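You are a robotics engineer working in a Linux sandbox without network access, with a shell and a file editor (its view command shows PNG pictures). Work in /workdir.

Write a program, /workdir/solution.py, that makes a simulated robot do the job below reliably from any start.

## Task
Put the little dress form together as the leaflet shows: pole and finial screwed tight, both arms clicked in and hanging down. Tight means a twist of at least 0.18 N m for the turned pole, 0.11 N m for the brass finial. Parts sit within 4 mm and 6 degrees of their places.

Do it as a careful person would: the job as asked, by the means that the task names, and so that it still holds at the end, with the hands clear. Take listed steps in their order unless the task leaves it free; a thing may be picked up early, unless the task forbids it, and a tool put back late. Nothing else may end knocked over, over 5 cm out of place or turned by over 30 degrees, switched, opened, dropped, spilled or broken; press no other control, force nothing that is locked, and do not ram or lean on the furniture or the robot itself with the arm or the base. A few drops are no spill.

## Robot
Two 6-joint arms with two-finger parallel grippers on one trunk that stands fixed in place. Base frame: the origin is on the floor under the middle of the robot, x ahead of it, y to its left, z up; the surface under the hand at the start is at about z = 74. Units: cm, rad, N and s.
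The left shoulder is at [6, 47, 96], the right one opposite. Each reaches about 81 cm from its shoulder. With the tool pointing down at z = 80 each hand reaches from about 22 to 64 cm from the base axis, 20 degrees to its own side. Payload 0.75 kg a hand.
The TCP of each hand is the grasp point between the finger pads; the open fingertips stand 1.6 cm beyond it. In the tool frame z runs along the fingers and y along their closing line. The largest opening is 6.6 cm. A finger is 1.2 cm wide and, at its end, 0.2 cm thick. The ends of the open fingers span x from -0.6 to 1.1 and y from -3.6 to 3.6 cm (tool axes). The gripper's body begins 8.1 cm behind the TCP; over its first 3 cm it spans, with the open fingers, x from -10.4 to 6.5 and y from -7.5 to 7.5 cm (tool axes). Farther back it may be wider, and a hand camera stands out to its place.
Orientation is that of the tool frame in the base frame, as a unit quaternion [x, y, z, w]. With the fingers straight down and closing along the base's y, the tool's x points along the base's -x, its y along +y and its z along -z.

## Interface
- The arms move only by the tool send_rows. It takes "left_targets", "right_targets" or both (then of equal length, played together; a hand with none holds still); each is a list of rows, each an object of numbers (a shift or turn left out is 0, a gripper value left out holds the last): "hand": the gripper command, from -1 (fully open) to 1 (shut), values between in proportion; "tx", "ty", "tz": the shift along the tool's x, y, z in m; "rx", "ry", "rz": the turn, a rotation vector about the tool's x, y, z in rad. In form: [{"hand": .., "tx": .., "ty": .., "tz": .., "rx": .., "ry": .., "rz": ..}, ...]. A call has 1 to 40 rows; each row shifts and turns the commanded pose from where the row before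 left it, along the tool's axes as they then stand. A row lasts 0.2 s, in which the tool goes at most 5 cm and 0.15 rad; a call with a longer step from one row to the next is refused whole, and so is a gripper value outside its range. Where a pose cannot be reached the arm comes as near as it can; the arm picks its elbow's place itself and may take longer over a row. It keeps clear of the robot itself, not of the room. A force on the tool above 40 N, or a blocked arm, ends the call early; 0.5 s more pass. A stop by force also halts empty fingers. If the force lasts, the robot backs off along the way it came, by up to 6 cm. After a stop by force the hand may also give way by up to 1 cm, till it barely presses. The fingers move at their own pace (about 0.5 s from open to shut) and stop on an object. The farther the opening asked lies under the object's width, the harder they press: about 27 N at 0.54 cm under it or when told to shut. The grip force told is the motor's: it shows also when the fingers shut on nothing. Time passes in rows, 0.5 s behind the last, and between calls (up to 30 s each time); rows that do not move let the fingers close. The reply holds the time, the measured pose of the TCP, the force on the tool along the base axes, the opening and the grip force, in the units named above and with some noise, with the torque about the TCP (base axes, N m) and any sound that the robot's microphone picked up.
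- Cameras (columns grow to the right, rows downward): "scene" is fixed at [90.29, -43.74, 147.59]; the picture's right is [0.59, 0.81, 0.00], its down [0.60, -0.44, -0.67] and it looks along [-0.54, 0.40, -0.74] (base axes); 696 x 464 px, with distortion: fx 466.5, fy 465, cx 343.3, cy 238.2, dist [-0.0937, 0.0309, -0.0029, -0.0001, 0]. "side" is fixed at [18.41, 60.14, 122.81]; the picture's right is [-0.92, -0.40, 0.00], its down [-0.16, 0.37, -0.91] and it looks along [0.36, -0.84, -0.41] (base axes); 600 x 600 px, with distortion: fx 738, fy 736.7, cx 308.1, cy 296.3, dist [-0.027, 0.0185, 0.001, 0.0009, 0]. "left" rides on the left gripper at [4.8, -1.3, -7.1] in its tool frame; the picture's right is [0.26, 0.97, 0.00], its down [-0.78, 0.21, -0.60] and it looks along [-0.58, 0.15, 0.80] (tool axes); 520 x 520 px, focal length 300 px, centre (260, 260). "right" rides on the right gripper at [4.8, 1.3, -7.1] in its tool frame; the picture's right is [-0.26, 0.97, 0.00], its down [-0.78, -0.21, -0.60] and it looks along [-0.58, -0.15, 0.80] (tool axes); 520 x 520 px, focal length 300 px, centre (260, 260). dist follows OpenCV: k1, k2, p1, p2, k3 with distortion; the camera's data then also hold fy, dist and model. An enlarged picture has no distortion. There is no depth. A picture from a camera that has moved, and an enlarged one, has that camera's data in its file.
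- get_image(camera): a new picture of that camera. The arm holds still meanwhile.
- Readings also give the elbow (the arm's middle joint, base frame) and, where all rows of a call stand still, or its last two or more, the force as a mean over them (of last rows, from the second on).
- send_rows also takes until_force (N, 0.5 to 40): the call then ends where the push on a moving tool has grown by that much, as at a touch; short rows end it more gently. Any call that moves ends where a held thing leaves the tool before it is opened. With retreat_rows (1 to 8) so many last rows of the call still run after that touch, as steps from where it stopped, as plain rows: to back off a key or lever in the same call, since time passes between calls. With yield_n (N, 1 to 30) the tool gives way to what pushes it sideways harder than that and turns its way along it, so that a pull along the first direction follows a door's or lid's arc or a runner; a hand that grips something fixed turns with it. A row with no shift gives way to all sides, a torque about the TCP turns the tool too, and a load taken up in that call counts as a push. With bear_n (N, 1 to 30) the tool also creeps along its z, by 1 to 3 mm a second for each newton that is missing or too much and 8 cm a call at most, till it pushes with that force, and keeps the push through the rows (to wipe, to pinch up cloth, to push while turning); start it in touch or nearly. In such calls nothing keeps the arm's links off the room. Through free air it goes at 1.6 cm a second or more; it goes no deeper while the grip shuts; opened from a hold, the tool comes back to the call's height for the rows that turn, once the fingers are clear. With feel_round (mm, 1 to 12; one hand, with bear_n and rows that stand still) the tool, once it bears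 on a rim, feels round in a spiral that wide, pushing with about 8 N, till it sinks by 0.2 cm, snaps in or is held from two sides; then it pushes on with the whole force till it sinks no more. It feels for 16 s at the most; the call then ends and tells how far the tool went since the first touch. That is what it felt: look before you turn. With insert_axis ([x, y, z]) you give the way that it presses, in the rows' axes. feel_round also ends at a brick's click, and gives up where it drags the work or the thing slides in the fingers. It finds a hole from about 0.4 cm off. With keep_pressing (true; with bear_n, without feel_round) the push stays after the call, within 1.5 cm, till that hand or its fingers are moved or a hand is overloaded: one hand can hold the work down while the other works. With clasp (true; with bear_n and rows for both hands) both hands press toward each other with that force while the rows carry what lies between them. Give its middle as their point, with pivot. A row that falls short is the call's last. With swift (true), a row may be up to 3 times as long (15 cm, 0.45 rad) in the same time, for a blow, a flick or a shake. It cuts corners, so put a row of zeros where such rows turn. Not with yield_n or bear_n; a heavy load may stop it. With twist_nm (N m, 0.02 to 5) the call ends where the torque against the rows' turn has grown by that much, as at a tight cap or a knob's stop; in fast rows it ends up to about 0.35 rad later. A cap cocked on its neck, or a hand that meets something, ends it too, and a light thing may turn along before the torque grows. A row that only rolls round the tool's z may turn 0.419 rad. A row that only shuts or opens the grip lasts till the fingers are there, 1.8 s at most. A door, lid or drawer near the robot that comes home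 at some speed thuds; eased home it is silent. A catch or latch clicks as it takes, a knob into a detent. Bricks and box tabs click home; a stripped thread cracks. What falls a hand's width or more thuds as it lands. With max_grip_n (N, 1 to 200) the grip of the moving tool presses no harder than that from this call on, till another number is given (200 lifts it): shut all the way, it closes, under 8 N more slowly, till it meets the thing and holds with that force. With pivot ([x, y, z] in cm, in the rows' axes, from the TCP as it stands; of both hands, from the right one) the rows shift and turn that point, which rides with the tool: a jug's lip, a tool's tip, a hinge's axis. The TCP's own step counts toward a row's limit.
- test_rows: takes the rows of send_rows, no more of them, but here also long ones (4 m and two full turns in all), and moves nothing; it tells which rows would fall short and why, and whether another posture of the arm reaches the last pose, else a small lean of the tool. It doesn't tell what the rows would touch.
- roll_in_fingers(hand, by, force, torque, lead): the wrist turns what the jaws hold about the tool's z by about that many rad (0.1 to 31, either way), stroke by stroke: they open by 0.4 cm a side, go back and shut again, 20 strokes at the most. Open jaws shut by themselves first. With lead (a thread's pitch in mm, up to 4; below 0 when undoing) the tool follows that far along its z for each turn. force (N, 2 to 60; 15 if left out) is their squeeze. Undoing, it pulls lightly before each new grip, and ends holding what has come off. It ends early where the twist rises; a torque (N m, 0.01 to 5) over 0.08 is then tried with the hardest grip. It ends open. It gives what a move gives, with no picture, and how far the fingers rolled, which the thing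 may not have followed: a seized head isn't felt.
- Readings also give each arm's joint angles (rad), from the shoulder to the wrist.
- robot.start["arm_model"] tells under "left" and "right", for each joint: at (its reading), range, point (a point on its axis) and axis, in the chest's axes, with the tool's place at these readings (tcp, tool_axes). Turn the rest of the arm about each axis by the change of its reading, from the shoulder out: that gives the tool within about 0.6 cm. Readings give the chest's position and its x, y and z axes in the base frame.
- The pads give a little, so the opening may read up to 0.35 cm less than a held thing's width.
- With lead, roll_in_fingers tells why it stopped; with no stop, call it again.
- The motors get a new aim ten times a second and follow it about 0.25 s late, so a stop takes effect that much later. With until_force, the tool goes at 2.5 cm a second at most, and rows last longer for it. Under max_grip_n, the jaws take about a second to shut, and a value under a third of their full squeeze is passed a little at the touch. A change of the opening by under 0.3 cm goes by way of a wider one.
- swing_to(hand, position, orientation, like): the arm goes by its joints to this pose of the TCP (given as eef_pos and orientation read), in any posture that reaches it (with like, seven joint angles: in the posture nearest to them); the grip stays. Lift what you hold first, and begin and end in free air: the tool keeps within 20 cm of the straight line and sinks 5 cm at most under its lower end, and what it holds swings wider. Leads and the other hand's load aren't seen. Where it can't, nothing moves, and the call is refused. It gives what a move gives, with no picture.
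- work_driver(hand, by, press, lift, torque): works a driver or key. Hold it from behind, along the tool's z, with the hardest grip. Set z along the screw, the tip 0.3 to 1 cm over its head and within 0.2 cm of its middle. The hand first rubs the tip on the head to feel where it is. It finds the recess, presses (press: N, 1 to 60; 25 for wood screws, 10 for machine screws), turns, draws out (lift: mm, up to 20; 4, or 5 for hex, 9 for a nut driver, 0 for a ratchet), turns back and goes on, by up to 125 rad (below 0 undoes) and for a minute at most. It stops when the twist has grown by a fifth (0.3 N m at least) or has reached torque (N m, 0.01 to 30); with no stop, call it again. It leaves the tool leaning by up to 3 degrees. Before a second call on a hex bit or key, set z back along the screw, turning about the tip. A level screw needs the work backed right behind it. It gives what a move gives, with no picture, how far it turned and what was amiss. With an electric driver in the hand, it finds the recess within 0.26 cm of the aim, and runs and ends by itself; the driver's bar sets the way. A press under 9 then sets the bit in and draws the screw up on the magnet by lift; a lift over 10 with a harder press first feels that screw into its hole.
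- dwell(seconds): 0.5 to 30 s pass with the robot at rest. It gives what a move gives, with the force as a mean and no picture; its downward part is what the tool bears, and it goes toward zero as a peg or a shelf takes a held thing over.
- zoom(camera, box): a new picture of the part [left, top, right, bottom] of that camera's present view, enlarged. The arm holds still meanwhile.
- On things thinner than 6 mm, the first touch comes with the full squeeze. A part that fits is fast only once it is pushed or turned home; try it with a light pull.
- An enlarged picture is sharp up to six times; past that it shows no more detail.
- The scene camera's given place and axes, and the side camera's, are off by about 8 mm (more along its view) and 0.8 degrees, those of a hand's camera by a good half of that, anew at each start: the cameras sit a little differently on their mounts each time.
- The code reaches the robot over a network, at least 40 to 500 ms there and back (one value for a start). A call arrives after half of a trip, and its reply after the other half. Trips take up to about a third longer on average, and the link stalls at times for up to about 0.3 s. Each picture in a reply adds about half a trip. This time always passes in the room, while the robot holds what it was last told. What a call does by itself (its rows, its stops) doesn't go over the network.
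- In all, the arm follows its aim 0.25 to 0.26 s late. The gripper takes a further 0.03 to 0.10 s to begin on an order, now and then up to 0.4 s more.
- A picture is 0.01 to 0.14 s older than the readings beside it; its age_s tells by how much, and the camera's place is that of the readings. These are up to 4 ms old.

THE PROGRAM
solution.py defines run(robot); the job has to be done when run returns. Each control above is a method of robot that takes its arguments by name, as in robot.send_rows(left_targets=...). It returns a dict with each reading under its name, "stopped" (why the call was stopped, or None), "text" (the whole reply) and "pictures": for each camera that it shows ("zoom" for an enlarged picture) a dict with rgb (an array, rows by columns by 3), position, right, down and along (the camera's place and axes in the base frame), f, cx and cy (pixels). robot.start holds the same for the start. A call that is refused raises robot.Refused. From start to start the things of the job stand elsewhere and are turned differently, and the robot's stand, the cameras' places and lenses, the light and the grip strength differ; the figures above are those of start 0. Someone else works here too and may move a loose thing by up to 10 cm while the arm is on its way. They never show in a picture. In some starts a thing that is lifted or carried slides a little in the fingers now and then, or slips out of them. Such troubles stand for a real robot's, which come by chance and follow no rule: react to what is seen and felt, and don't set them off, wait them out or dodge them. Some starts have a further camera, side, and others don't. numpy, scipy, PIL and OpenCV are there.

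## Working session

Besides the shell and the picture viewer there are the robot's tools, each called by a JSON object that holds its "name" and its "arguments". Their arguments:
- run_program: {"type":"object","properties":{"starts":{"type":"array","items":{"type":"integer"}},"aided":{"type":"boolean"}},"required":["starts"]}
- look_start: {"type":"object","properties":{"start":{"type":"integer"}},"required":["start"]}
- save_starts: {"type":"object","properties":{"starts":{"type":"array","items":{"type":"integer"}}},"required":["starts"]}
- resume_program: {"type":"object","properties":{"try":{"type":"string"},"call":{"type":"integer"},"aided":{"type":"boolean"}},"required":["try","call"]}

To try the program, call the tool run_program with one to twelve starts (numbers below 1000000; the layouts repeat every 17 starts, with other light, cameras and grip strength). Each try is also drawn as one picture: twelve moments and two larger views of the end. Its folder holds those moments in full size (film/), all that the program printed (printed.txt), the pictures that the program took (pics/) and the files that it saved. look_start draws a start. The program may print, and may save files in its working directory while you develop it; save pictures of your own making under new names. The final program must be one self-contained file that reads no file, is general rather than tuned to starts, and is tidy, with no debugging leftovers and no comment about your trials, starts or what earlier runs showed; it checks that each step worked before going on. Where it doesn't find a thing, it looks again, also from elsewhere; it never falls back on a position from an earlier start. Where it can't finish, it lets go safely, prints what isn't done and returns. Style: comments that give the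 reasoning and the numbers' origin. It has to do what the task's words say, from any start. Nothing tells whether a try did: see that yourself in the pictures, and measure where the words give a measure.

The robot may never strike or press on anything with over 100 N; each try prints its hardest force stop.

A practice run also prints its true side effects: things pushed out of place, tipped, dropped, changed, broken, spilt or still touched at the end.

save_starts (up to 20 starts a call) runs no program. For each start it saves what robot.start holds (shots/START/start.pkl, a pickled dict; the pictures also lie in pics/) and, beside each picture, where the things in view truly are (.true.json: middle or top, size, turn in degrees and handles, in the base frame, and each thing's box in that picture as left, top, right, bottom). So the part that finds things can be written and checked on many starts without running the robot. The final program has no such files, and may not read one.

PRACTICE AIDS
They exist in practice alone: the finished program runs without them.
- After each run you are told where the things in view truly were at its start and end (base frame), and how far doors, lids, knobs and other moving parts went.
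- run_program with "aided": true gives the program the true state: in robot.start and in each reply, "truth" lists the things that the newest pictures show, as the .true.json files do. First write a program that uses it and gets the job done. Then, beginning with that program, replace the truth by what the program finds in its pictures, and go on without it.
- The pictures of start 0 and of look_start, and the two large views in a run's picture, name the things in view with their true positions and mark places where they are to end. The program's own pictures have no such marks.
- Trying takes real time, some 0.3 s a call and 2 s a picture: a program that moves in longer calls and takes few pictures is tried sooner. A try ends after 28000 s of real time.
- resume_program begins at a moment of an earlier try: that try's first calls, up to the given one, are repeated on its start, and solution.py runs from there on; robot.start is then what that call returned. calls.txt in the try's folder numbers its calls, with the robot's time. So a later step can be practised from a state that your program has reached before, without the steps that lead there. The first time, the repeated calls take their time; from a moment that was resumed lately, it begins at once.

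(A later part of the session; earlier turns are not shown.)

```bash
cd /workdir && cat src/80_skills.py src/82_survey.py src/84_carrying.py
```

```text
# ---------------------------------------------------------------------------------------------
# Handling: picking parts up and putting them down
# ---------------------------------------------------------------------------------------------
# Where each part is held: height on its axis, width there, and how far beyond the TCP.
HOLDS = {"iron foot": (3.2, 0.58, 0.8), "pin dish": (0.85, 5.57, 1.0), "turned pole": (3.8, 2.6, 1.0),
         "brass collar": (0.75, 3.0, 1.0), "linen torso": (19.3, 2.7, 0.9), "neck cap": (0.7, 3.06, 1.0),
         "brass finial": (1.9, 2.4, 0.5), "padded arm": (-3.0, 2.0, 0.9)}
YAWS = np.arange(24) * 15 * DEG


class Grasp:
    """The tool's pose in a part's frame, and the postures to take and to leave the part."""

    def __init__(self, local, width, cost):
        self.local, self.width, self.cost = local, width, cost
        self.gap = min(width + 2.2, OPEN)


Move = namedtuple("Move", "cost hand grasp goal taking leaving")


def awkwardness(q):
    """The wrist is least exact when nearly straight, and a rolled forearm settles slowly."""
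    return 0.3 * abs(q[3]) + 0.08 * abs(q[5]) + 3 * max(0.45 - abs(q[4]), 0) + 0.3 * (q[4] < 0) + max(0.7 - q[2], 0)


class Handler:
    def __init__(self, robot):
        robot = Link(robot)
        self.robot, self.belief = robot, Belief()
        self.hands = self.left, self.right = [Hand(robot, self.belief, side) for side in SHOULDER]
        shapes = [("iron foot", FOOT, True), ("pin dish", DISH), ("turned pole", POLE), ("brass collar", COLLAR),
                  ("linen torso", TORSO, True), ("neck cap", CAP), ("brass finial", FINIAL),
                  ("padded arm", ARM), ("padded arm", ARM)]
        self.parts = [Part(self.belief, *shape) for shape in shapes]
        self.foot, self.dish, self.pole, self.collar, self.torso, self.cap, self.finial, *self.arms = self.parts
        self.room = Room(self.hands, self.parts)
        self.sight = Sight(robot, self.belief, self.room)

    def grasps(self, part, pitches):
        """Ways to hold a part across its axis, the fingers leaning from it by one of the pitches."""
        height, width, beyond = HOLDS[part.name]
        # A padded arm is pinched in line with its peg, which leaves the peg's way free.
        azimuths, ideal = ((np.pi / 2, -np.pi / 2), np.pi / 2) if part in self.arms else (YAWS, 0)
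        for pitch, azimuth in itertools.product(pitches, azimuths):
            R = tool_axes(azimuth, pitch)
            tool = part.pose @ part.solids[0].pose @ frame(UP * height - R[:, 2] * beyond, R)
            if abs(tool[2, 1]) < 0.3 and tool[2, 2] < 0.05:
                lowest = carry(tool, FINGERS[1].corners)[:, 2].min()
                local = inverse(part.pose) @ shifted(tool, UP * max(TABLE_Z + 0.22 - lowest, 0))
                if min(block.distance(carry(inverse(local), part.points)).min() for block in PALM) > 0.2:
                    yield Grasp(local, width, abs(abs(pitch) - ideal) * (0.3 if part is self.torso else 1.2))

    @staticmethod
    def stand_off(pose, part, tool):
        """How far the tool backs along its fingers till they are well clear of the part."""
        local = carry(inverse(tool) @ pose, part.points)
        return np.clip(TIP + 2.5 - local[np.abs(local[:, 0]) < 2, 2].min(initial=0), 5, 12)

    def rate(self, hand, tools, gap, load, but):
        """(cost, postures) for running through tool poses; None if out of reach or blocked."""
        for q in sorted(hand.postures(tools[0]), key=awkwardness):
            postures = [q]
            try:
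                for tool in tools[1:]:
                    postures.append(hand.posture(tool, postures[-1], 0.05))
            except Trouble:
                continue
            # The fingertips may come close to the table; nothing else should come close to anything.
            clear = self.room.clearance(hand, postures, gap, load, [*but, self.room.other(hand)], TABLE_Z - 1.5, 2).min()
            palm = carry(tools[0], np.vstack([block.corners for block in PALM]))[:, 2].min() - TABLE_Z
            clear = min(clear, palm - 0.5)
            if clear > 0.4:
                return awkwardness(q) + 0.8 * max(1.6 - clear, 0) ** 2, postures
        return None

    def choose(self, part, grasps, goals, approach, hands, fine=False, but=()):
        """The cheapest way to take the part to one of the goals, (cost, pose) pairs, where it
        arrives against the vector `approach`, given in the goal's axes. `fine` work there is
        unsteady with a stretched elbow."""
        quick, exact, options = {}, {}, []

        def at_least(hand, tool):
            key = hand.side, (tool.round(2) + 0).tobytes()
            if key not in quick:
                quick[key] = min(map(awkwardness, hand.postures(tool)), default=np.inf)
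            return quick[key], key

        for hand, grasp in itertools.product(hands, grasps):
            taking, take_key = at_least(hand, part.pose @ grasp.local)
            for cost, goal in goals if taking < np.inf else ():
                leaving, leave_key = at_least(hand, goal @ grasp.local)
                if leaving < np.inf:
                    options.append((grasp.cost + cost + taking + leaving, cost, hand, grasp, goal, take_key, leave_key))
        best = None
        for bound, cost, hand, grasp, goal, take_key, leave_key in sorted(options, key=lambda option: option[0]):
            if best is not None and bound >= best.cost:
                break
            if take_key not in exact:
                tool = part.pose @ grasp.local
                back = self.stand_off(part.pose, part, tool)
                tools = [tool, shifted(tool, UP * 3), tool @ frame((0, 0, -back / 2)), tool @ frame((0, 0, -back))]
                exact[take_key] = self.rate(hand, tools, grasp.gap, [], [part])
            if exact[take_key] and leave_key not in exact:
                tool = goal @ grasp.local
                tools = [tool, tool @ frame((0, 0, -4)), goal @ frame(approach) @ grasp.local]
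                exact[leave_key] = self.rate(hand, tools, min(grasp.width + 1, OPEN), [], [part, *but])
            if exact[take_key] and exact[leave_key]:
                (taking_cost, taking), (leaving_cost, leaving) = exact[take_key], exact[leave_key]
                cost += grasp.cost + taking_cost + leaving_cost + 5 * fine * max(1.1 - leaving[-1][2], 0)
                if best is None or cost < best.cost:
                    way = hand.linkage.tool(np.linspace(taking[1], leaving[-1], 7))
                    if not part.tipped(way, way[[0, -1]]):
                        best = Move(cost, hand, grasp, goal, taking, leaving)
        return best

    def park(self, hand):
        """Folded up in front of its own shoulder, the arm is out of the other's way."""
        posture = np.array([-0.3 * np.sign(hand.shoulder[1]), -0.45, 1.9, 0, 1.35, 0])
        if np.abs(posture - hand.joints).max() > 0.1:
            self.room.go(hand, posture)

    def go(self, hand, postures, gap=None):
        """Go to the last of the postures. The other arm gives way if it is near any of them."""
        other = self.room.other(hand)
        if not other.shut and self.room.clearance(hand, postures, OPEN, [], self.parts, 0).min() < 4 and \
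                self.room.clearance(hand, postures, OPEN, [], [*self.parts, other], 0).min() > \
                self.room.clearance(hand, postures, OPEN, [], self.parts, 0).min():
            self.park(other)
        try:
            self.room.go(hand, postures[-1], gap)
        except Trouble:
            if other.shut:
                raise
            self.park(other)
            self.room.go(hand, postures[-1], gap)

    def close_on(self, hand, part, grasp, postures, force=200):
        """Approach, look again, and close the fingers."""
        self.go(hand, postures, OPEN)
        for back in (1.8, 0):
            if not self.sight.look(hand.camera, part)[0] and back:
                raise Trouble(f"the {part.name} is not where it was")
            tool = part.pose @ grasp.local
            if back:
                hand.settle(tool @ frame((0, 0, -self.stand_off(part.pose, part, tool))), 0.3, 1)
                hand.grip(grasp.gap)
            hand.glide(tool @ frame((0, 0, -back)))
        hand.settle(tool, 0.1, 2)
        hand.grip(0, force)

    def take(self, part, move):
        """Pick the part up. It then rides on the hand."""
        hand, grasp = move.hand, move.grasp
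        self.close_on(hand, part, grasp, move.taking)
        if not -0.5 < hand.gap - grasp.width < 0.3:
            raise Trouble(f"the fingers closed to {hand.gap:.1f} cm on the {part.name}")
        self.attach(hand, part, grasp)
        lifted = shifted(hand.pose, UP * 3)
        hand.glide(lifted)
        hand.settle(lifted, 0.6, 2)

    def attach(self, hand, part, grasp):
        """The jaws centre the part between them and set it parallel to their faces."""
        doubt = self.sight.doubt(part, hand.linkage)
        in_tool = inverse(hand.pose) @ part.pose
        axis = (in_tool @ part.solids[0].pose)[:3, 2]
        in_tool[:3, :3] = turn_between(axis, unit(axis * [1, 0, 1])) @ in_tool[:3, :3]
        in_tool[1, 3] -= carry(in_tool, grasp.local[:3, 3] + grasp.local[:3, 2])[1]
        rolled = 0.08 if part in self.arms else 0.02  # the first finger to touch rolls a lying part
        part.put(hand.linkage, hand.pose @ in_tool, [doubt + 0.08, 0.08, doubt + 0.05 + rolled, rolled, 0.03, 0.02])
        hand.held = part

    def tool_for(self, hand, pose):
        """Where the tool has to be for the part that it holds to be at pose."""
        return pose @ inverse(hand.held.local)

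    def let_go(self, hand, parent, pose, sd, opening=1.2):
        """Open the fingers a little and back off along them."""
        part = hand.held
        hand.grip(hand.gap + opening)
        part.put(parent, pose, sd)
        hand.held = hand.way_out = None
        self.back_off(hand, part)

    def back_off(self, hand, part):
        back = self.stand_off(part.pose, part, hand.pose)
        for share in (1, 0.7, 0.4):
            try:
                return hand.glide(hand.pose @ frame((0, 0, -back * share)), 1.5)
            except Trouble:
                continue

    def put_down(self, part, move):
        hand = move.hand
        self.go(hand, move.leaving)
        self.sight.look(hand.camera, part)
        for height in (2, 1.4, 0.9):
            hand.feed(self.tool_for(hand, shifted(move.goal, UP * height)), gain=0.7)
        hand.push(self.tool_for(hand, shifted(move.goal, UP * -2)), 8 if part is self.foot else 3.5)
        standing = frame(np.r_[part.pose[:2, 3], move.goal[2, 3]], move.goal[:3, :3])
        self.let_go(hand, None, standing, [0.3, 0.3, 0.01, 0.001, 0.001, 0.05])
        return self.sight.look(hand.camera, part)[0]
# ---------------------------------------------------------------------------------------------
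# Surveying: finding the parts, and learning the arms' errors from the same pictures
# ---------------------------------------------------------------------------------------------
class Surveyor(Handler):
    def view_from(self, hand, target, distance, swing=0.0, elevation=65, roll=0.0):
        """A wide view of the table round target, from the hand's own side; a list of one or none."""
        target, other = np.r_[target[:2], TABLE_Z + 1], self.room.other(hand)
        if not other.shut:
            self.park(other)
        dislike = from_about(heading(hand.shoulder - target) + swing, elevation * DEG)
        low = [part for part in self.parts if part is not self.torso or np.linalg.norm(part.pose[:3, 3] - target) < 7]
        if hand.shut or not self.sight.aim(hand, target, distance, dislike, (roll,), low):
            return []
        return [self.sight.scan(hand.camera)]

    def wide_views(self):
        """Views of the whole bench, each from another place."""
        for hand in self.hands:
            if not hand.shut:
                self.park(hand)
        for camera in self.sight.fixed:
            yield self.sight.scan(camera, grid(BENCH[0] + [5, 12], BENCH[1] - [7, 12], 4))
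        for x, swing, elevation, distance in ((41, 0, 65, 40), (50, 0.8, 50, 32), (34, -0.8, 75, 30)):
            for hand in self.hands:
                for y in np.sign(hand.shoulder[1]) * np.array([17, -10]):
                    yield from self.view_from(hand, (x, y), distance, swing, elevation)

    def calibration_views(self, hand):
        """Rolled both ways and from three sides: that tells the joints' offsets apart."""
        middle = np.mean([p.centre for p in self.parts if p.known and not p.stuffed], 0)
        middle[1] += 4 * np.sign(hand.shoulder[1])
        for view in ((26, 0, 65, 1.3), (24, 0.7, 40), (24, -0.7, 40), (26, 0, 65, -1.3), (28, 0, 25)):
            yield from self.view_from(hand, middle, *view)

    def gather(self, parts, searches, views, least=0):
        """Take views till these parts are found."""
        while True:
            for part in parts if len(searches) >= least else ():
                if not part.known:
                    self.sight.find(part, searches[::-1])
            missing = [part.name for part in parts if not part.known]
            if not missing:
                return
            search = next(views, None)
            if search is None:
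                raise Trouble(f"the {missing[0]} is nowhere to be seen")
            searches.append(search)

    def anchored(self, views):
        """Views are tied to each other by the parts that nothing else resembles."""
        for search in views:
            for part in (self.foot, self.dish, self.pole):
                if not part.known and self.sight.find(part, [search], 0.7):
                    self.belief.loosen(part.slot, [3, 3, 0, 0, 0, 0])
                    fit = Fit(search.view, part.solids, part.pose, FOUND_PRIOR, search.robot_screens())
                    self.sight.take_in(search.view, part, fit)
                    search.seen[part] = True
            if any(search.seen.values()):
                yield search

    def survey(self):
        for hand in self.hands:
            higher = self.room.raised(hand, hand.joints, TABLE_Z + 32 - hand.pose[2, 3])
            if hand.pose[2, 3] < TABLE_Z + 30 and higher is not None:
                hand.travel([higher])
        searches, views = [], self.anchored(self.wide_views())
        standing = sorted((p for p in self.parts if p not in self.arms), key=lambda p: -p.girth)
        self.gather(standing, searches, views, len(self.sight.fixed) + 4)
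        close = [search for hand in self.hands[::-1] for search in self.calibration_views(hand)]
        # The padded arms stand out little from the table, so they wait for all these views.
        searches[:0] = close
        self.gather(self.arms, searches, views)
        for arm in self.arms:
            self.check_side(arm)
        self.room.map_table(searches)

    def check_side(self, arm):
        """Look straight down on a padded arm, to see on which side its peg is."""
        hand = min(self.hands, key=lambda h: np.linalg.norm(h.shoulder - arm.centre))
        for search in self.view_from(hand, arm.pose[:3, 3], 20, 0, 80):
            if self.sight.find(arm, [search], 0.7, sweep=False):
                self.sight.measure(search.view, arm)

    def look_round(self):
        """See that the loose parts are still in their places, and search for those that are not."""
        loose = sorted((p for p in self.parts if p.parent is None), key=lambda p: -p.girth)
        searches, views = [], (search for search in self.wide_views() if any(search.seen.values()))
        for search in views:
            searches.append(search)
            verdicts = {p: [s.seen.get(p) for s in searches] for p in loose if p.known}
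            if len(searches) >= 3 and all(v.count(True) + v.count(False) for v in verdicts.values()):
                break
        for part in loose:
            if part.known and not any(search.seen.get(part) for search in searches):
                part.known = False
        lost = [arm for arm in self.arms if not arm.known]
        self.gather(loose, searches, itertools.chain(views, self.wide_views()))
        for arm in lost:
            self.check_side(arm)
# ---------------------------------------------------------------------------------------------
# Making room, and shifting parts to where the hand that needs them reaches well
# ---------------------------------------------------------------------------------------------
PITCHES = np.arange(-90, 91, 10) * DEG
HANDY = 2.6  # a move that costs more is worth a stop on the way


class Carrier(Surveyor):
    place = None  # where the form is built

    def resting(self, part, spot, yaw):
        """The part's pose when it lies as laid out, with its middle over spot."""
        rest = part.twins(part.rests()[0])[bool(part in self.arms and part.pose[2, 1] < 0)]
        return frame(spot, about(2, yaw)) @ rest

    def free_places(self, part, hands, count=8):
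        """(cost, pose) pairs on the bare table, clear of the work and within easy reach of hands."""
        spots, yaws = grid(*BENCH, 2), YAWS[::2 if part in self.arms else 24]
        outlines = np.array([carry(self.resting(part, np.zeros(3), yaw), part.points[::7]) for yaw in yaws])
        outlines = spots[:, None, None] + outlines
        space = self.room.space(outlines, [part]).min(2)
        reach = np.min([np.abs(np.linalg.norm((spots - h.shoulder)[:, :2], axis=1) - 44) for h in hands], 0)
        cost = 0.06 * reach[:, None] + 3 / (space + 0.01) + 0.01 * np.abs(spots[:, 1:2])
        if self.place is not None:
            # The gripper's bracket sweeps 12.5 cm round the pole, at the height of the torso's chest.
            from_work = np.linalg.norm((outlines - self.place)[..., :2], axis=3).min(2)
            space = np.minimum(space, from_work - (11 if part is self.torso else 6.5))
        cost[space < 2] = np.inf
        places, taken = [], []
        for i in np.argsort(cost.min(1)):
            if cost[i].min() < np.inf and len(taken) < count and all(np.linalg.norm(spots[i] - t) > 5 for t in taken):
                taken.append(spots[i])
                turns = zip(cost[i], yaws) if part in self.arms else ((cost[i, 0], yaw) for yaw in YAWS)
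                places += [(c, self.resting(part, spots[i], yaw)) for c, yaw in turns if c < np.inf]
        return places

    def shift(self, part, move):
        self.take(part, move)
        self.sight.look(move.hand.camera, part)
        self.put_down(part, move)

    def set_aside(self, part):
        move = self.choose(part, list(self.grasps(part, PITCHES)), self.free_places(part, self.hands), UP * 3, self.hands)
        if move is None:
            raise Trouble(f"there is no place for the {part.name}")
        self.shift(part, move)

    def stops(self, part, hands):
        """Moves that set the part down within easy reach of one of the hands, the cheapest first."""
        for hand in hands:
            places = self.free_places(part, [hand])
            for _ in range(3):
                move = self.choose(part, list(self.grasps(part, PITCHES)), places, UP * 3, self.hands)
                if move is None:
                    break
                yield move
                places = [(cost, pose) for cost, pose in places
                          if np.linalg.norm(carry(pose, part.middle) - carry(move.goal, part.middle)) > 3]

    def arrange(self, part, chooser, hands):
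        """The move that chooser finds, after a stop on the way where that makes it much easier."""
        direct = chooser()
        if direct is not None and direct.cost < HANDY:
            return direct
        best, least, here = None, np.inf if direct is None else direct.cost - 0.5, part.local
        for stop in self.stops(part, hands):
            part.local = stop.goal
            onward = chooser()
            part.local = here
            if onward is not None and onward.cost + 0.3 * max(stop.cost - HANDY, 0) < least:
                best, least = stop, onward.cost + 0.3 * max(stop.cost - HANDY, 0)
        if best is not None:
            self.shift(part, best)
            direct = chooser()
        if direct is None:
            raise Trouble(f"no hand can bring the {part.name} to its place")
        return direct

    def plan_work(self):
        """Choose where to build. The finial ends up 34 cm high, and a hand gets straight down onto
        it only 41 to 47 cm from its shoulder; the other hand reaches there from up to 73 cm."""
        spots, options = grid(*BENCH, 1), []
        spots = spots[self.room.space(spots, self.parts) > 6]
        for hand in self.hands:
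            near, far = (np.linalg.norm((spots - h.shoulder)[:, :2], axis=1) for h in (hand, self.room.other(hand)))
            for spot, a, b in zip(spots, near, far):
                if 41 < a < 47 and b < 73:
                    gaps = {p: np.linalg.norm((carry(p.pose, p.points) - spot)[:, :2], axis=1).min()
                            - (13 if p is self.torso else 7.5) for p in self.parts if p is not self.foot}
                    in_way = [p for p in gaps if gaps[p] < 0]
                    cost = 0.15 * abs(a - 44) + 0.08 * abs(b - 68) + sum(1 + p.heavy for p in in_way) \
                        + 0.1 * sum(max(3 - abs(gap), 0) for gap in gaps.values())
                    options.append((cost, hand, spot, in_way))
        if not options:
            raise Trouble("there is no place to build the form")
        _, self.worker, self.place, in_way = min(options, key=lambda option: option[0])
        self.helper = self.room.other(self.worker)
        return in_way

    def set_foot(self):
        for part in self.plan_work():
            self.set_aside(part)
        if np.linalg.norm((self.foot.pose[:3, 3] - self.place)[:2]) > 1.5:
            goals = [(0, frame(self.place, about(2, yaw))) for yaw in YAWS]
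            self.shift(self.foot, self.arrange(self.foot, lambda: self.choose(
                self.foot, list(self.grasps(self.foot, PITCHES)), goals, UP * 3, self.hands), [self.worker]))
```

```bash
cd /workdir && cat src/85_fitting.py src/87_screwing.py src/89_hanging.py
```

```text
# ---------------------------------------------------------------------------------------------
# Fitting: bringing a held part onto its stud or into its hole
# ---------------------------------------------------------------------------------------------
# seat: the part's final pose in the base's frame; out: the way off it, in the same frame;
# entry: how far out the tip meets the mouth; mouth: where they meet, in the base's frame.
Mate = namedtuple("Mate", "base seat out entry mouth")


def stacked(base, seat, top):
    return Mate(base, frame(UP * seat), UP, top - seat, UP * top)


class Fitter(Carrier):
    def offer(self, hand, mate, out):
        """The tool's pose that holds its part `out` cm off the seat; a round part keeps its turn."""
        part, seat = hand.held, mate.base.pose @ shifted(mate.seat, mate.out * out)
        if part not in self.arms:
            seat = frame(seat[:3, 3], turn_between(part.pose[:3, 2], seat[:3, 2]) @ part.pose[:3, :3])
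        return self.tool_for(hand, seat)

    def standing_out(self, part, mate):
        """How far the part is off its seat: along the way in, and aside."""
        off = (inverse(mate.base.pose) @ part.pose)[:3, 3] - mate.seat[:3, 3]
        return off @ mate.out, np.linalg.norm(np.cross(off, mate.out))

    def watch(self, hand, mate):
        """Bring the other hand's camera up, looking along the line on which the fingers close:
        a held part can swivel about that line."""
        observer, mouth = self.room.other(hand), carry(mate.base.pose, mate.mouth)
        side = hand.pose[:3, 1] * np.sign(hand.pose[:3, 1] @ (observer.shoulder - mouth))
        return self.sight.aim(observer, mouth + np.outer([-0.5, 0, 0.5], UP), 20,
                              from_about(heading(side), 20 * DEG), but=[mate.base, hand.held])

    def look_at_mate(self, camera, part, mate):
        """True if the part shows and its base does not belie it. A held part may have slid or
        swivelled between the pads since the last look, but not across them."""
        mouth = carry(mate.base.pose, mate.mouth)
        points = np.vstack([part.corners, mouth + (2.5 + 0.3 * part.size) * np.vstack([np.eye(3), -np.eye(3)])])
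        for slide, swivel in ((0.15, 0.03), (0.7, 0.2)):
            if isinstance(part.parent, Linkage):
                self.belief.loosen(part.slot, [slide, 0.02, slide, 0.01, swivel, 0.01])
            part_seen, base_seen = self.sight.look(camera, part, mate.base, points=points)
            if part_seen and base_seen is not False:
                return True
            self.belief.loosen(self.foot.slot, [0.3, 0.3, 0, 0, 0, 0])
        return False

    def insert(self, hand, mate):
        """Peck: come down lightly, and if the part lands beside the mouth, lift it and look again.
        Pressing on would swivel it in the fingers."""
        part, camera = hand.held, self.room.other(hand).camera
        for _ in range(6):
            hand.way_out = self.offer(hand, mate, mate.entry + 1.6)
            hand.glide(hand.way_out)
            hand.feed(self.offer(hand, mate, mate.entry + 1.2), gain=0.8)
            if not self.look_at_mate(camera, part, mate):
                raise Trouble(f"the {part.name} is not seen over the {mate.base.name}")
            for out in (0.9, 0.65, 0.4):
                hand.feed(self.offer(hand, mate, mate.entry + out))
            hand.push(self.offer(hand, mate, mate.entry - 0.8), 3.5, 0.25, 0.3)
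            if self.look_at_mate(camera, part, mate) and self.standing_out(part, mate)[0] < mate.entry - 0.35:
                return
        raise Trouble(f"the {part.name} does not go onto the {mate.base.name}")

    def mount(self, part, mate, loose=0.0):
        """Set a round part onto its stud. A threaded one comes to rest `loose` cm above its seat."""
        def chooser():
            goals = [(0, mate.base.pose @ mate.seat @ frame(R=about(2, yaw))) for yaw in YAWS]
            return self.choose(part, list(self.grasps(part, PITCHES)), goals, UP * (mate.entry + 2), self.hands, True)

        move = self.arrange(part, chooser, self.hands)
        hand, camera = move.hand, self.room.other(move.hand).camera
        self.take(part, move)
        self.sight.look(hand.camera, part)
        self.go(hand, move.leaving)
        self.sight.look(hand.camera, part, mate.base)
        if not self.watch(hand, mate):
            raise Trouble(f"no camera gets a view of the {mate.base.name}")
        if mate.base is self.torso:
            self.belief.loosen(self.torso.slot, [0.1] * 3 + [0.003] * 3)
        if not self.look_at_mate(camera, part, mate):
            raise Trouble(f"the {part.name} is not seen over the {mate.base.name}")
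        self.insert(hand, mate)
        for force in (4.5, 7, 9):
            hand.push(self.offer(hand, mate, -1.0), force, 0.4)
            self.look_at_mate(camera, part, mate)
            out = self.standing_out(part, mate)[0] - loose
            if out < 0.3:
                break
        if out > max(mate.entry / 2, 0.3):
            raise Trouble(f"the {part.name} sticks on the {mate.base.name}")
        seat = mate.base.pose @ shifted(mate.seat, mate.out * loose)
        seat[:3, :3] = turn_between(part.pose[:3, 2], seat[:3, 2]) @ part.pose[:3, :3]
        hand.relax()
        self.let_go(hand, mate.base, seat, [0.04, 0.04, 0.1 + abs(out), 0.01, 0.01, 0.05])
        self.confirm(camera, part, mate, loose + 0.3)

    def confirm(self, camera, part, mate, within):
        """See that the part sits on its seat. If it is not there at all, it counts as lost."""
        if not self.look_at_mate(camera, part, mate):
            part.put(None, part.pose, np.zeros(6))
            part.known = False
            raise Trouble(f"the {part.name} is not seen on the {mate.base.name}")
        if self.standing_out(part, mate)[0] > within:
            raise Trouble(f"the {part.name} does not sit on the {mate.base.name}")
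# ---------------------------------------------------------------------------------------------
# Screwing: long strokes of the last joint, with the fingers straight down the part's axis
# ---------------------------------------------------------------------------------------------
ROLLS = np.linspace(-2.9, 2.9, 30)


class Screwer(Fitter):
    def stack(self):
        return [part for part in self.parts if part.rides_on(self.foot)]

    def over(self, part, R):
        """The tool on the part's axis at its holding height, turned about like R."""
        height, _, beyond = HOLDS[part.name]
        return frame(carry(part.pose, UP * (height + beyond)), turn_between(R[:, 2], -UP) @ R)

    def straddle(self, hand, part):
        """Lower the open fingers round a part that stands on the stack."""
        tool = self.over(part, tool_axes(heading(part.centre - hand.shoulder)))
        rise = carry(part.pose, part.points)[:, 2].max() + TIP + 0.8 - tool[2, 3]
        postures = hand.postures(tool)[:1] + hand.postures(shifted(tool, UP * rise), 0.02)[:1]
        if len(postures) < 2:
            raise Trouble(f"the {hand.side} arm does not reach over the {part.name}")
        self.go(hand, [np.r_[postures[0][:5], roll] for roll in ROLLS[::3]] + postures, HOLDS[part.name][1] + 1.6)
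        if not self.sight.look(hand.camera, part, part.parent)[0]:
            raise Trouble(f"the {part.name} is not seen on its stud")
        hand.settle(shifted(self.over(part, hand.pose[:3, :3]), UP * rise), 0.3, 1)
        hand.glide(self.over(part, hand.pose[:3, :3]))

    def sweep(self, hand):
        """The widest range through which the last joint can turn in this posture."""
        postures = np.c_[np.tile(hand.joints[:5], (len(ROLLS), 1)), ROLLS]
        free = (self.room.clearance(hand, postures, None, [], self.stack()) > 0.7) & (roomy(postures) > 0.3)
        runs = [ROLLS[list(run)] for ok, run in itertools.groupby(range(len(ROLLS)), free.__getitem__) if ok]
        run = max(runs, key=len, default=[])
        if len(run) < 6:
            raise Trouble(f"the {hand.side} hand has no room to turn")
        return run[0], run[-1]

    def regrip(self, hand, part, roll, squeeze):
        """Open a little, turn the empty fingers to `roll`, centre them and grip again.
        Returns the twist that the empty turn took."""
        hand.grip(HOLDS[part.name][1] + 1.0)
        way = np.sign(roll - hand.joints[5])
        hand.roll(roll - hand.joints[5])
        friction = way * hand.moment[2]
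        self.belief.loosen(self.foot.slot, [0.15, 0.15, 0, 0, 0, 0])
        self.belief.loosen(part.slot, [0, 0, 0.08, 0, 0, 0])
        self.sight.look(hand.camera, part, part.parent)
        hand.settle(self.over(part, hand.pose[:3, :3]), 0.12, 2)
        hand.grip(0, squeeze)
        return friction

    def screw(self, hand, part, tight, squeeze):
        """Turn the part in till the twist is a third over `tight`. The reading includes the last
        joint's friction, which shows when the empty fingers turn back."""
        self.straddle(hand, part)
        low, high = self.sweep(hand)
        turned, frictions = 0.0, []
        while turned < 70:  # the threads take up to 6 turns, and the fingers slip a little
            frictions.append(self.regrip(hand, part, low, squeeze))
            hand.feed(shifted(hand.pose, -UP * 0.15), UP, 0)
            stopped = hand.roll(high - 0.25 - hand.joints[5], twist_nm=0.6 * tight)
            turned += max(hand.joints[5] - low, 1)
            if stopped:
                # A stop lets the joint spring back, so the last of the way goes in small steps.
                # Pressing down keeps the foot from turning on the table.
                hand.feed(shifted(hand.pose, -UP * 0.25), UP, 0)
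                twists = []
                for _ in range(8):
                    hand.roll(0.025)
                    twists.append(hand.moment[2])
                hand.relax()
                if np.mean(sorted(twists)[-3:]) - max(np.median(frictions), 0.03) > 1.33 * tight:
                    return self.release(hand, part)
        raise Trouble(f"the {part.name} does not get tight")

    def release(self, hand, part):
        hand.grip(hand.gap + 1.6)
        self.back_off(hand, part)

    def steady(self, hand):
        """Hold the torso's neck from the side, under the cap, so that it cannot turn on its rod."""
        neck, options = carry(self.torso.pose, UP * 18.95), []
        for pitch, swing in itertools.product((90, 100), range(-45, 46, 15)):
            R = tool_axes(heading(neck - hand.shoulder) + swing * DEG, pitch * DEG)
            tool = frame(neck - R[:, 2] * 1.1, R)
            rated = self.rate(hand, [tool @ frame((0, 0, -back)) for back in (0, 3, 7)], 4.8, [], self.stack())
            if rated:
                options.append((rated[0], Grasp(inverse(self.torso.pose) @ tool, 2.7, 0), rated[1]))
        if not options:
            raise Trouble(f"the {hand.side} arm does not reach the torso's neck")
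        self.close_on(hand, self.torso, *min(options, key=lambda option: option[0])[1:])
        if hand.gap < 2:
            raise Trouble("the fingers missed the torso's neck")
        self.belief.loosen(self.torso.slot, [0.1, 0.1, 0.03, 0.007, 0.007, 0.02])
# ---------------------------------------------------------------------------------------------
# Hanging the padded arms: one hand pushes the peg, the other backs the form at its finial
# ---------------------------------------------------------------------------------------------
PEG = 0.98


class Hanger(Screwer):
    def socket(self, side):
        mouth = SOCKET * [side, 1, 1]
        return Mate(self.torso, frame(mouth, about(2, np.pi * (side > 0))), np.array([side, 0, 0.0]), PEG, mouth)

    def present(self, holder, mate, goal):
        """Turn the torso on its rod, by the tight finial, till the seat is turned like goal.
        The holder keeps its grip, with its camera where it sees that shoulder from above."""
        low, high = self.sweep(holder)
        for _ in range(5):
            turning = -turn_of(goal[:3, :3] @ (self.torso.pose @ mate.seat)[:3, :3].T)[2]
            facing = turn_of(turn_between(holder.pose[:3, 0] * [1, 1, 0], -goal[:3, 0]))[2]
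            aside = -1 if holder is self.left else 1
            views = holder.joints[5] - facing + aside * np.pi / 3 + np.array([-2, 0, 2]) * np.pi
            view = min(views, key=lambda roll: abs(roll - np.clip(roll, low, high)))
            view = np.clip(view, low, high)
            start = np.clip(view - turning, low, high)
            if abs(turning) < 4 * DEG and abs(holder.joints[5] - view) < 0.3 and holder.grip_force > 5:
                return
            self.regrip(holder, self.finial, start, 18)
            turned = np.clip(start + turning, low, high) - holder.joints[5]
            holder.roll(turned)
            self.torso.local = self.torso.local @ frame(R=about(2, -turned))
            self.belief.loosen(self.torso.slot, [0, 0, 0, 0, 0, 0.04])
            self.sight.look(holder.camera, self.torso)
        raise Trouble("the torso does not turn on its rod")

    def look_at_peg(self, holder, hand, mate):
        """From above and from behind; True if the arm shows in both views."""
        arm = hand.held
        points = carry(self.torso.pose, mate.mouth) + 4.5 * np.vstack([np.eye(3), -np.eye(3)])
        for sd in ([0.15, 0.03, 0.15, 0.04, 0.04, 0.02], [0.6, 0.05, 0.6, 0.15, 0.15, 0.1]):
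            self.belief.loosen(arm.slot, sd)
            seen = [self.sight.look(h.camera, arm, self.torso, points=points) for h in (holder, hand)]
            if any(pair[0] for pair in seen) and any(pair[1] for pair in seen) and \
                    not any(pair[0] is False for pair in seen):
                return True
        return False

    def press(self, holder, hand, mate, forces):
        """Lean on the peg, harder step by step till it snaps, and let off again. The holder leans
        against it with 0.77 of that: the ratio of the two heights above the foot."""
        axis, mouth = -self.torso.pose[:3, :3] @ mate.out, carry(self.torso.pose, mate.mouth)
        bases = {h: h.command for h in (holder, hand)}

        def lean(force):
            targets = {}
            for h, share, point in ((hand, 1, mouth), (holder, -0.77, holder.pose[:3, 3])):
                command = bases[h] + h.lean(share * force * axis, point)
                targets[h.side + "_targets"], h.command = h.rows([command]) + [{}], command
            reply = self.robot.send_rows(**targets)
            for h in bases:
                h.read(reply)
                if reply["stopped"]:
                    h.command, h.way = h.joints, np.zeros(6)
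            return not reply["stopped"]

        for force in forces:
            if self.clicked() or not lean(force):
                return
        lean(1)

    def clicked(self):
        return self.robot.sounds[-1:] in (["snap"], ["click"])

    def plug(self, holder, hand, mate):
        """Feed the peg in. A miss is hardly felt, since the form gives way, but it is seen."""
        arm = hand.held
        self.robot.sounds.clear()
        for _ in range(6):
            hand.way_out = self.offer(hand, mate, PEG + 1.5)
            hand.glide(hand.way_out)
            for outs in ((1.9,), (1.7, 1.5, 1.3)):
                for out in outs:
                    hand.feed(self.offer(hand, mate, out))
                if not self.look_at_peg(holder, hand, mate):
                    raise Trouble("the padded arm is not seen at the shoulder")
            axis = -self.torso.pose[:3, :3] @ mate.out
            for out in (1.15, 0.95, 0.75, 0.5):
                hand.feed(self.offer(hand, mate, out), axis, 0.3)
            self.belief.loosen(self.torso.slot, [0.1, 0.1, 0.02, 0.005, 0.005, 0.03])
            if self.look_at_peg(holder, hand, mate) and self.standing_out(arm, mate)[0] < PEG - 0.25:
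                for out in (0.25, 0):
                    hand.feed(self.offer(hand, mate, out), axis, 0.3)
                self.press(holder, hand, mate, (1, 2, 3, 4, 6, 8, 10))
                if self.clicked():
                    return
        raise Trouble("the padded arm does not click in")

    def hang(self, arm, mate):
        holder, hand = self.worker, self.helper

        def chooser():
            goals = [(0, frame(self.torso.pose[:3, 3], about(2, yaw)) @ mate.seat) for yaw in YAWS]
            # With the camera toward the shoulder end it sees the peg; the other way round is second best.
            grasps = list(self.grasps(arm, [-90 * DEG, -80 * DEG]))
            return self.choose(arm, grasps, goals, (-3.5, 0, 0), [hand], True, self.stack())

        move = self.arrange(arm, chooser, [hand])
        self.straddle(holder, self.finial)
        self.present(holder, mate, move.goal)
        self.take(arm, move)
        self.sight.look(hand.camera, arm)
        self.go(hand, move.leaving)
        self.belief.loosen(self.torso.slot, [0.1, 0.1, 0.05, 0.007, 0.007, 0.02])
        self.belief.loosen(arm.slot, [0.2, 0.04, 0.2, 0.07, 0.06, 0.02])
        if not self.look_at_peg(holder, hand, mate):
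            raise Trouble("the padded arm is not seen at the shoulder")
        self.plug(holder, hand, mate)
        self.let_go(hand, self.torso, self.torso.pose @ mate.seat, [0.15, 0.03, 0.03, 0.05, 0.01, 0.01], 1.4)
        self.confirm(hand.camera, arm, mate, 0.3)
        self.release(holder, self.finial)
```

```bash
cd /workdir && cat src/95_job.py dev/harness.py dev/build.py dev/lib.py dev/off.py dev/ed.py dev/t_col.py
```

```text
# ---------------------------------------------------------------------------------------------
# The job: the leaflet's steps, each tried again after a look round if it goes wrong
# ---------------------------------------------------------------------------------------------
class Job(Hanger):
    def steps(self):
        """Seats and studs' tops are heights on the part below."""
        return [("finding the parts", self.survey),
                ("1, the iron foot", self.set_foot),
                ("2, the pin dish", lambda: self.put_on(self.dish, stacked(self.foot, 2.2, 4))),
                ("3, the pole, screwed tight", self.screw_pole),
                ("4, the collar", lambda: self.put_on(self.collar, stacked(self.pole, 6.5, 12.6))),
                ("5, the torso", lambda: self.put_on(self.torso, stacked(self.pole, 7.88, 12.6))),
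                ("6, the neck cap", lambda: self.put_on(self.cap, stacked(self.torso, 20, 21.9))),
                ("7, the finial, screwed tight", self.screw_finial),
                ("8, the first padded arm", lambda: self.add_arm(1)),
                ("8, the second padded arm", lambda: self.add_arm(2)),
                ("drawing the hands back", self.withdraw)]

    def put_on(self, part, mate, loose=0.0):
        if part.parent is None:
            self.mount(part, mate, loose)

    def screw_pole(self):
        mate = stacked(self.foot, 2.6, 4)
        self.put_on(self.pole, mate, 0.4)
        self.screw(self.worker, self.pole, 0.18, 200)
        self.check_screwed(self.pole, mate)

    def screw_finial(self):
        mate = stacked(self.torso, 21, 21.9)
        self.put_on(self.finial, mate, 0.46)
        self.steady(self.helper)
        self.screw(self.worker, self.finial, 0.11, 20)
        self.release(self.helper, self.torso)
        self.check_screwed(self.finial, mate)

    def check_screwed(self, part, mate):
        self.belief.loosen(part.slot, [0, 0, 0.3, 0, 0, 0])
        self.sight.aim(self.helper, carry(part.pose, UP * 1.5), 20, from_about(heading(self.helper.shoulder - part.centre), 20 * DEG), but=[part])
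        self.confirm(self.helper.camera, part, mate, 0.25)

    def add_arm(self, count):
        hung = [arm for arm in self.arms if arm.parent is self.torso]
        if len(hung) < count:
            arm = min((a for a in self.arms if a not in hung), key=lambda a: np.linalg.norm(a.centre - self.helper.shoulder))
            toward_helper = np.sign(self.torso.pose[:3, 0] @ (self.helper.shoulder - self.torso.centre))
            self.hang(arm, self.socket(-np.sign(hung[0].local[0, 3]) if hung else toward_helper))

    def withdraw(self):
        for hand in self.hands:
            self.park(hand)

    def free_hand(self, hand):
        """Bring a hand to a safe state: nothing held, and clear of the parts."""
        hand.read(self.robot.dwell(seconds=0.5))
        hand.relax()
        part = hand.held
        if part is not None and hand.gap < HOLDS[part.name][1] - 0.5:
            part.put(None, part.pose, np.zeros(6))
            part.known, hand.held = False, None
        if hand.way_out is not None:
            way_out, hand.way_out = hand.way_out, None
            hand.glide(way_out)
        if hand.held is not None:
            self.put_back(hand)
        else:
            hand.grip(hand.gap + 1.6)
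            near = min((p for p in self.parts if p.known), default=None,
                       key=lambda p: np.linalg.norm(carry(p.pose, p.points) - hand.pose[:3, 3], axis=1).min())
            if near is not None and self.room.clearance(hand, hand.joints, but=[self.room.other(hand)])[0] < 2.5:
                self.back_off(hand, near)

    def put_back(self, hand):
        """Set the held part down on a free place, with the grip that it has."""
        part, options = hand.held, []
        for cost, pose in self.free_places(part, [hand]):
            tools = [self.tool_for(hand, shifted(pose, UP * height)) for height in (0, 3)]
            rated = self.rate(hand, tools, hand.gap + 1, [], [part])
            if rated:
                options.append(Move(cost + rated[0], hand, None, pose, None, rated[1]))
        if not options:
            raise Trouble(f"there is no place for the {part.name}")
        self.put_down(part, min(options, key=lambda move: move.cost))

    def recover(self):
        for hand in sorted(self.hands, key=lambda h: h.held is None):
            self.free_hand(hand)
        if self.room.clutter.size or self.room.bare.any():
            self.look_round()

    def work(self):
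        """Returns the steps that are not done."""
        steps = self.steps()
        for done, (name, step) in enumerate(steps):
            for attempt in range(5):
                try:
                    if attempt:
                        self.recover()
                    step()
                    break
                except Trouble as trouble:
                    print(f"Step {name}: {trouble}.")
            else:
                return [name for name, _ in steps[done:]]
        return []

    def give_up(self):
        for action in (self.free_hand, self.park):
            for hand in self.hands:
                try:
                    action(hand)
                except Trouble as trouble:
                    print(f"While letting go: {trouble}.")


def run(robot):
    job = Job(robot)
    left = job.work()
    if left:
        job.give_up()
        print("Not done:", "; ".join(left))
    else:
        print("The dress form is together.")
import pickle,base64,zlib,time,traceback,sys
np.set_printoptions(precision=3,suppress=True,linewidth=200)
LOG=open('log.txt','w')
def log(*a):
    print(G['calls'],*a,file=LOG); LOG.flush()
G=dict(calls=0,t=0,truth={},reply=None,n=0,pics=True)
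class Spy:
    def __init__(s,robot): s._r=robot; s.start=robot.start; s.Refused=robot.Refused
    def __getattr__(s,name):
        if name.startswith('_'): raise AttributeError(name)
        f=getattr(s._r,name)
        def call(**k):
            r=f(**k); G['calls']+=1; G['t']=r.get('t',G['t']); G['reply']=r
            if r.get('pictures') and r.get('truth'): G['truth']=r['truth']
            odd=[l for l in r['text'].split('\n') if l.strip() and not l.startswith(('left_','right_','chest','truth','t:','left joints allow','right joints allow','stops so far'))]
            odd=[l for l in odd if not (name in('zoom','get_image','swing_to','dwell') and not r.get('stopped') and G.get('quiet',1))]
            if odd: log('TEXT',name,' | '.join(odd)[:400],[(k,r[k]) for k in r if not k.startswith(('left','right','chest','truth','text','pictures')) and k not in('t','stopped')])
            return r
        return call
    def __getstate__(s): return {}
def overlay(view,room,name,note=''):
    im=view.rgb.copy();view.pose=view.camera.pose
    for p in room.parts:
        if p.known and (p.centre-view.eye)@view.pose[:3,2]>2:
            e=Edges(view,p.solids,p.pose,room.screens(view.camera,[p]))
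            if len(e.points):
                u=np.round(e.pixels(view,p.pose)[0]).astype(int); im[u[:,1],u[:,0]]=(0,255,0)
    cv2.putText(im,name+' '+note,(4,14),0,0.45,(255,255,0),1)
    cv2.imwrite(name+'.jpg',im[:,:,::-1],[1,92])
_fit,_all=Sight.fit,Sight.measure_all
def fit(s,view,part):
    f=_fit(s,view,part)
    if f.count>=20: view.notes=getattr(view,'notes',[])+['%s %.2f/%.0f/%.1f'%(part.name.split()[-1],f.support,f.surprise,f.share)+(' d'+str(f.twist[:3].round(2)) if np.abs(f.twist[:3]).max()>.08 else '')]
    return f
def measure_all(s,view,first=()):
    r=_all(s,view,first);G['n']+=1;name='v%03d_%s'%(G['calls'],view.camera.name)
    log(name,'f%.0f'%view.focal,', '.join(getattr(view,'notes',[])))
    if G['pics']: overlay(view,s.room,name)
    return r
Sight.fit,Sight.measure_all=fit,measure_all
_send=Hand.send
def send(s,rows,**k):
    r=_send(s,rows,**k)
    n=sys._getframe(1).f_code.co_name
    if G.get('verbose',1): log(' '+s.side[0],n+('' if n=='feed' else str(len(rows))),'%.2f %.2f %.2f'%tuple(s.pose[:3,3]),'F %.0f %.0f %.1f'%tuple(s.force),*(['Mz',s.moment[2]] if n=='roll' else []),*(['gap',s.gap,s.grip_force] if n=='grip' else []),*(['q',s.joints.round(2)] if len(rows)>9 else []))
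    return r
Hand.send=send
def true_of(part):
    c=[t for t in G['truth'] if t['name']==part.name]
    return min(c,key=lambda t:np.linalg.norm(part.centre-t['centre'])) if c else None
def compare(job,*parts):
    for p in parts or job.parts:
        t=true_of(p)
        if t and p.known: log('  ',p.name,'est',p.centre.round(2),'est-true',(p.centre-t['centre']).round(2),'tilt est %.1f true'%(angle_between(p.pose[:3,2],UP)/DEG),t['tilt'],'yaw',t['yaw'])
class P(pickle.Pickler):
    def persistent_id(s,o):
        if isinstance(o,Spy): return 'robot'
        if isinstance(o,View): return 'lens'
        if isinstance(o,list):
            for n in 'FOOT DISH POLE COLLAR TORSO CAP FINIAL ARM'.split():
                if o is globals()[n]: return n
def snapshot(job):
    d=dict(cov=job.belief.covariance,hands=[{k:getattr(h,k) for k in('mount','command','way')}|dict(err=h.linkage.errors,joints=h.joints,held=job.parts.index(h.held) if h.held else None) for h in job.hands],
      nodes=[(n.local,job.belief.nodes.index(n.parent) if n.parent is not None else None,getattr(n,'known',None)) if isinstance(n,Body) else None for n in job.belief.nodes],
      lens={c.name:(c.lens.focal,c.lens.centre,c.lens.size) for c in job.belief.nodes if isinstance(c,Camera)},extra=getattr(job,'extra',{}),calls=G['calls'],clutter=job.room.clutter)
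    return d
def checkpoint(job,name):
    job.robot.dwell(seconds=0.5)
    pickle.dump(snapshot(job),open('ck_%s.pkl'%name,'wb'));log('CHECKPOINT',name,G['calls'])
def restore(cls,robot,d):
    pics={}
    for n,(f,c,size) in d['lens'].items():
        pics[n]=dict(rgb=np.zeros((size[1],size[0],3),np.uint8),position=[0,0,0],right=[1,0,0],down=[0,1,0],along=[0,0,1],f=f,cx=c[0]+.5,cy=c[1]+.5)
    robot.start=dict(robot.start,pictures=pics)
    job=cls(robot);job.belief.covariance=d['cov']
    for n,x in zip(job.belief.nodes,d['nodes']):
        if x: n.local=x[0];n.parent=None if x[1] is None else job.belief.nodes[x[1]];n.known=x[2]
    for h,x in zip(job.hands,d['hands']):
        for k in('mount','command','way'): setattr(h,k,x.get(k,np.zeros(6)))
        h.linkage.errors=x['err'];h.held=None if x['held'] is None else job.parts[x['held']]
    job.belief.covariance=d['cov'];job.extra=d['extra'];job.room.clutter=d['clutter'];G['calls']=d['calls']
    return job
def seed_from_truth(job,truth,sd=0.5):
    for t in truth:
        c=np.array(t['centre']);cand=[p for p in job.parts if p.name==t['name']]
        if not cand or any(p.known and np.linalg.norm(p.centre-c)<4 for p in cand): continue
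        p=[p for p in cand if not p.known]
        if not p: continue
        p=p[0];yaw=t['yaw']*DEG
        if p.name=='padded arm':
            x=level(yaw+np.pi/2);z=level(yaw)*np.sign(np.cos(yaw))+UP*.022;R=np.c_[x,np.cross(z,x),z]
            o=c-R@p.middle;o[2]=74.99;p.put(None,frame(o,R),[sd,sd,.03,.015,.01,.05])
        else: p.put(None,frame([c[0],c[1],74],about(2,yaw)),[sd,sd,.01,.001,.001,.05*(p is job.torso)])
        p.known=True
def run(robot):
    robot=Spy(robot)
    try: main(robot)
    except Exception: log(traceback.format_exc())
import glob,sys,base64,zlib
def source(extra=()):
    out=[]
    for f in sorted(glob.glob('/workdir/src/*.py'))+list(extra):
        if f.endswith('.pkl'): out.append('CK=pickle.loads(zlib.decompress(base64.b64decode(%r)))'%base64.b64encode(zlib.compress(open(f,'rb').read())))
        else: out.append(open(f).read().strip('\n'))
    return '\n\n\n'.join(out)+'\n'
if __name__=='__main__':
    open('/workdir/solution.py','w').write(source(sys.argv[1:]))
import sys,pickle,time,glob,json
sys.path.insert(0,'/workdir/dev')
from sheet import sheet
for _f in sorted(glob.glob('/workdir/src/*.py')): exec(compile(open(_f).read(),_f,'exec'))
np.set_printoptions(precision=3,suppress=True,linewidth=200)
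def draw(v,items,scale=1,screens=()):
    im=cv2.resize(v.rgb,None,fx=scale,fy=scale,interpolation=cv2.INTER_CUBIC)
    for k,(pose,solids) in enumerate(items):
        e=Edges(v,solids,pose,[o for j,o in enumerate(items) if j!=k]+list(screens))
        for u,kind in zip(e.pixels(v,pose)[0],e.kind):
            x,y=np.round((u+0.5)*scale-0.5).astype(int); c=[(0,255,0),(0,255,255),(255,0,255)][int(kind)]
            im[y:y+min(scale,2),x:x+min(scale,2)]=c
    return im
exec(open('/workdir/dev/lib.py').read())
import os
os.makedirs('/tmp/off',exist_ok=True);os.chdir('/tmp/off')
exec(open('/workdir/dev/harness.py').read())
exec(open('/workdir/dev/h2.py').read())
def log(*a): print(*a)
class Fake:
    Refused=KeyError
def offline(path,cls=None):
    d=pickle.load(open('/workdir/'+path,'rb'));r=Fake();r.start=pickle.load(open('/workdir/shots/0/start.pkl','rb'))
    job=restore(cls or Fitter,r,d)
    for h,x in zip(job.hands,d['hands']): h.linkage.joints=x['joints']
    job.room.leaflet_x=lambda y:62.
    return job
def edit(p,*pairs):
    p='/workdir/'+p;s=open(p).read()
    for a,b in pairs:
        if isinstance(a,tuple):
            i=s.index(a[0]);j=len(s) if a[1] is None else s.index(a[1],i);s=s[:i]+b+s[j:]
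        else:
            assert s.count(a)>=1,(p,a);s=s.replace(a,b)
    open(p,'w').write(s)
exec(open('/workdir/dev/lib.py').read())
SH={'iron foot':FOOT,'pin dish':DISH,'turned pole':POLE,'brass collar':COLLAR,'linen torso':TORSO,'neck cap':CAP,'brass finial':FINIAL,'padded arm':ARM}
MID={k:(skin_points(v).min(0)+skin_points(v).max(0))/2 for k,v in SH.items()}
def true_pose(t):
    c=np.array(t['centre']);yaw=t['yaw']*DEG
    if t['name']=='padded arm':
        x=level(yaw+np.pi/2);z=level(yaw)*np.sign(np.cos(yaw))+UP*.022;R=np.c_[x,np.cross(z,x),z]
        o=c-R@MID['padded arm'];o[2]=74.99;return frame(o,R)
    return frame([c[0],c[1],74],about(2,yaw))
def truths(s):
    T={}
    for f in glob.glob(f'/workdir/shots/{s}/pics/*.true.json'):
        for t in json.load(open(f))['things']: T[(t['name'],round(t['centre'][0]),round(t['centre'][1]))]=t
    return list(T.values())
if __name__=='__main__':
  rows={}
  for s in range(34):
    st=pickle.load(open(f'shots/{s}/start.pkl','rb'));T=truths(s)
    if s>=17: print(s,list(st['pictures']),end=' ')
    for cam in st['pictures']:
        v=View(st['pictures'][cam])
        g=np.stack(np.meshgrid(np.arange(32,58.),np.arange(-25,25.),[74.]),-1).reshape(-1,3);g=g[v.shows(g)]
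        if len(g)<200: continue
        u=v.project(g).round().astype(int);c=v.tone[u[:,1],u[:,0]]**2;b=c.sum(1);c=c[b>np.percentile(b,50)];tab=np.median(c,0)
        for t in T:
            if t['name'] not in SH: continue
            sol=SH[t['name']];P=true_pose(t)
            if not v.shows(P[None,:3,3]).all(): continue
            sd=1. if cam in('scene','side') else 2
            f=Fit(v,sol,P,np.diag([sd,sd,sd,.01,.01,.01])**2,[])
            if f.support<.75 or f.share<.9: continue
            pts=carry(f.pose,sol[0].skin(carry(inverse(f.pose),v.eye)));u=v.project(pts).round().astype(int)
            ok=((u>0)&(u<v.size)).all(1);u=u[ok]
            r=np.log(v.tone[u[:,1],u[:,0]]**2/tab)
            rows.setdefault((t['name'],cam if cam in('scene','side') else 'hand'),[]).append(np.r_[np.median(np.c_[r.mean(1),r[:,0]-r[:,2],r[:,0]-r[:,1]],0),np.std(np.c_[r.mean(1),r[:,0]-r[:,2],r[:,0]-r[:,1]],0),tab.mean()])
  print()
  for k in sorted(rows):
    a=np.array(rows[k]);print(k,len(a),'L',np.percentile(a[:,0],[5,50,95]).round(2),'RB',np.percentile(a[:,1],[5,50,95]).round(2),'RG',np.percentile(a[:,2],[5,50,95]).round(2),'sd',np.median(a[:,3:6],0).round(2),'tab',np.percentile(a[:,6],[0,100]).round())
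```

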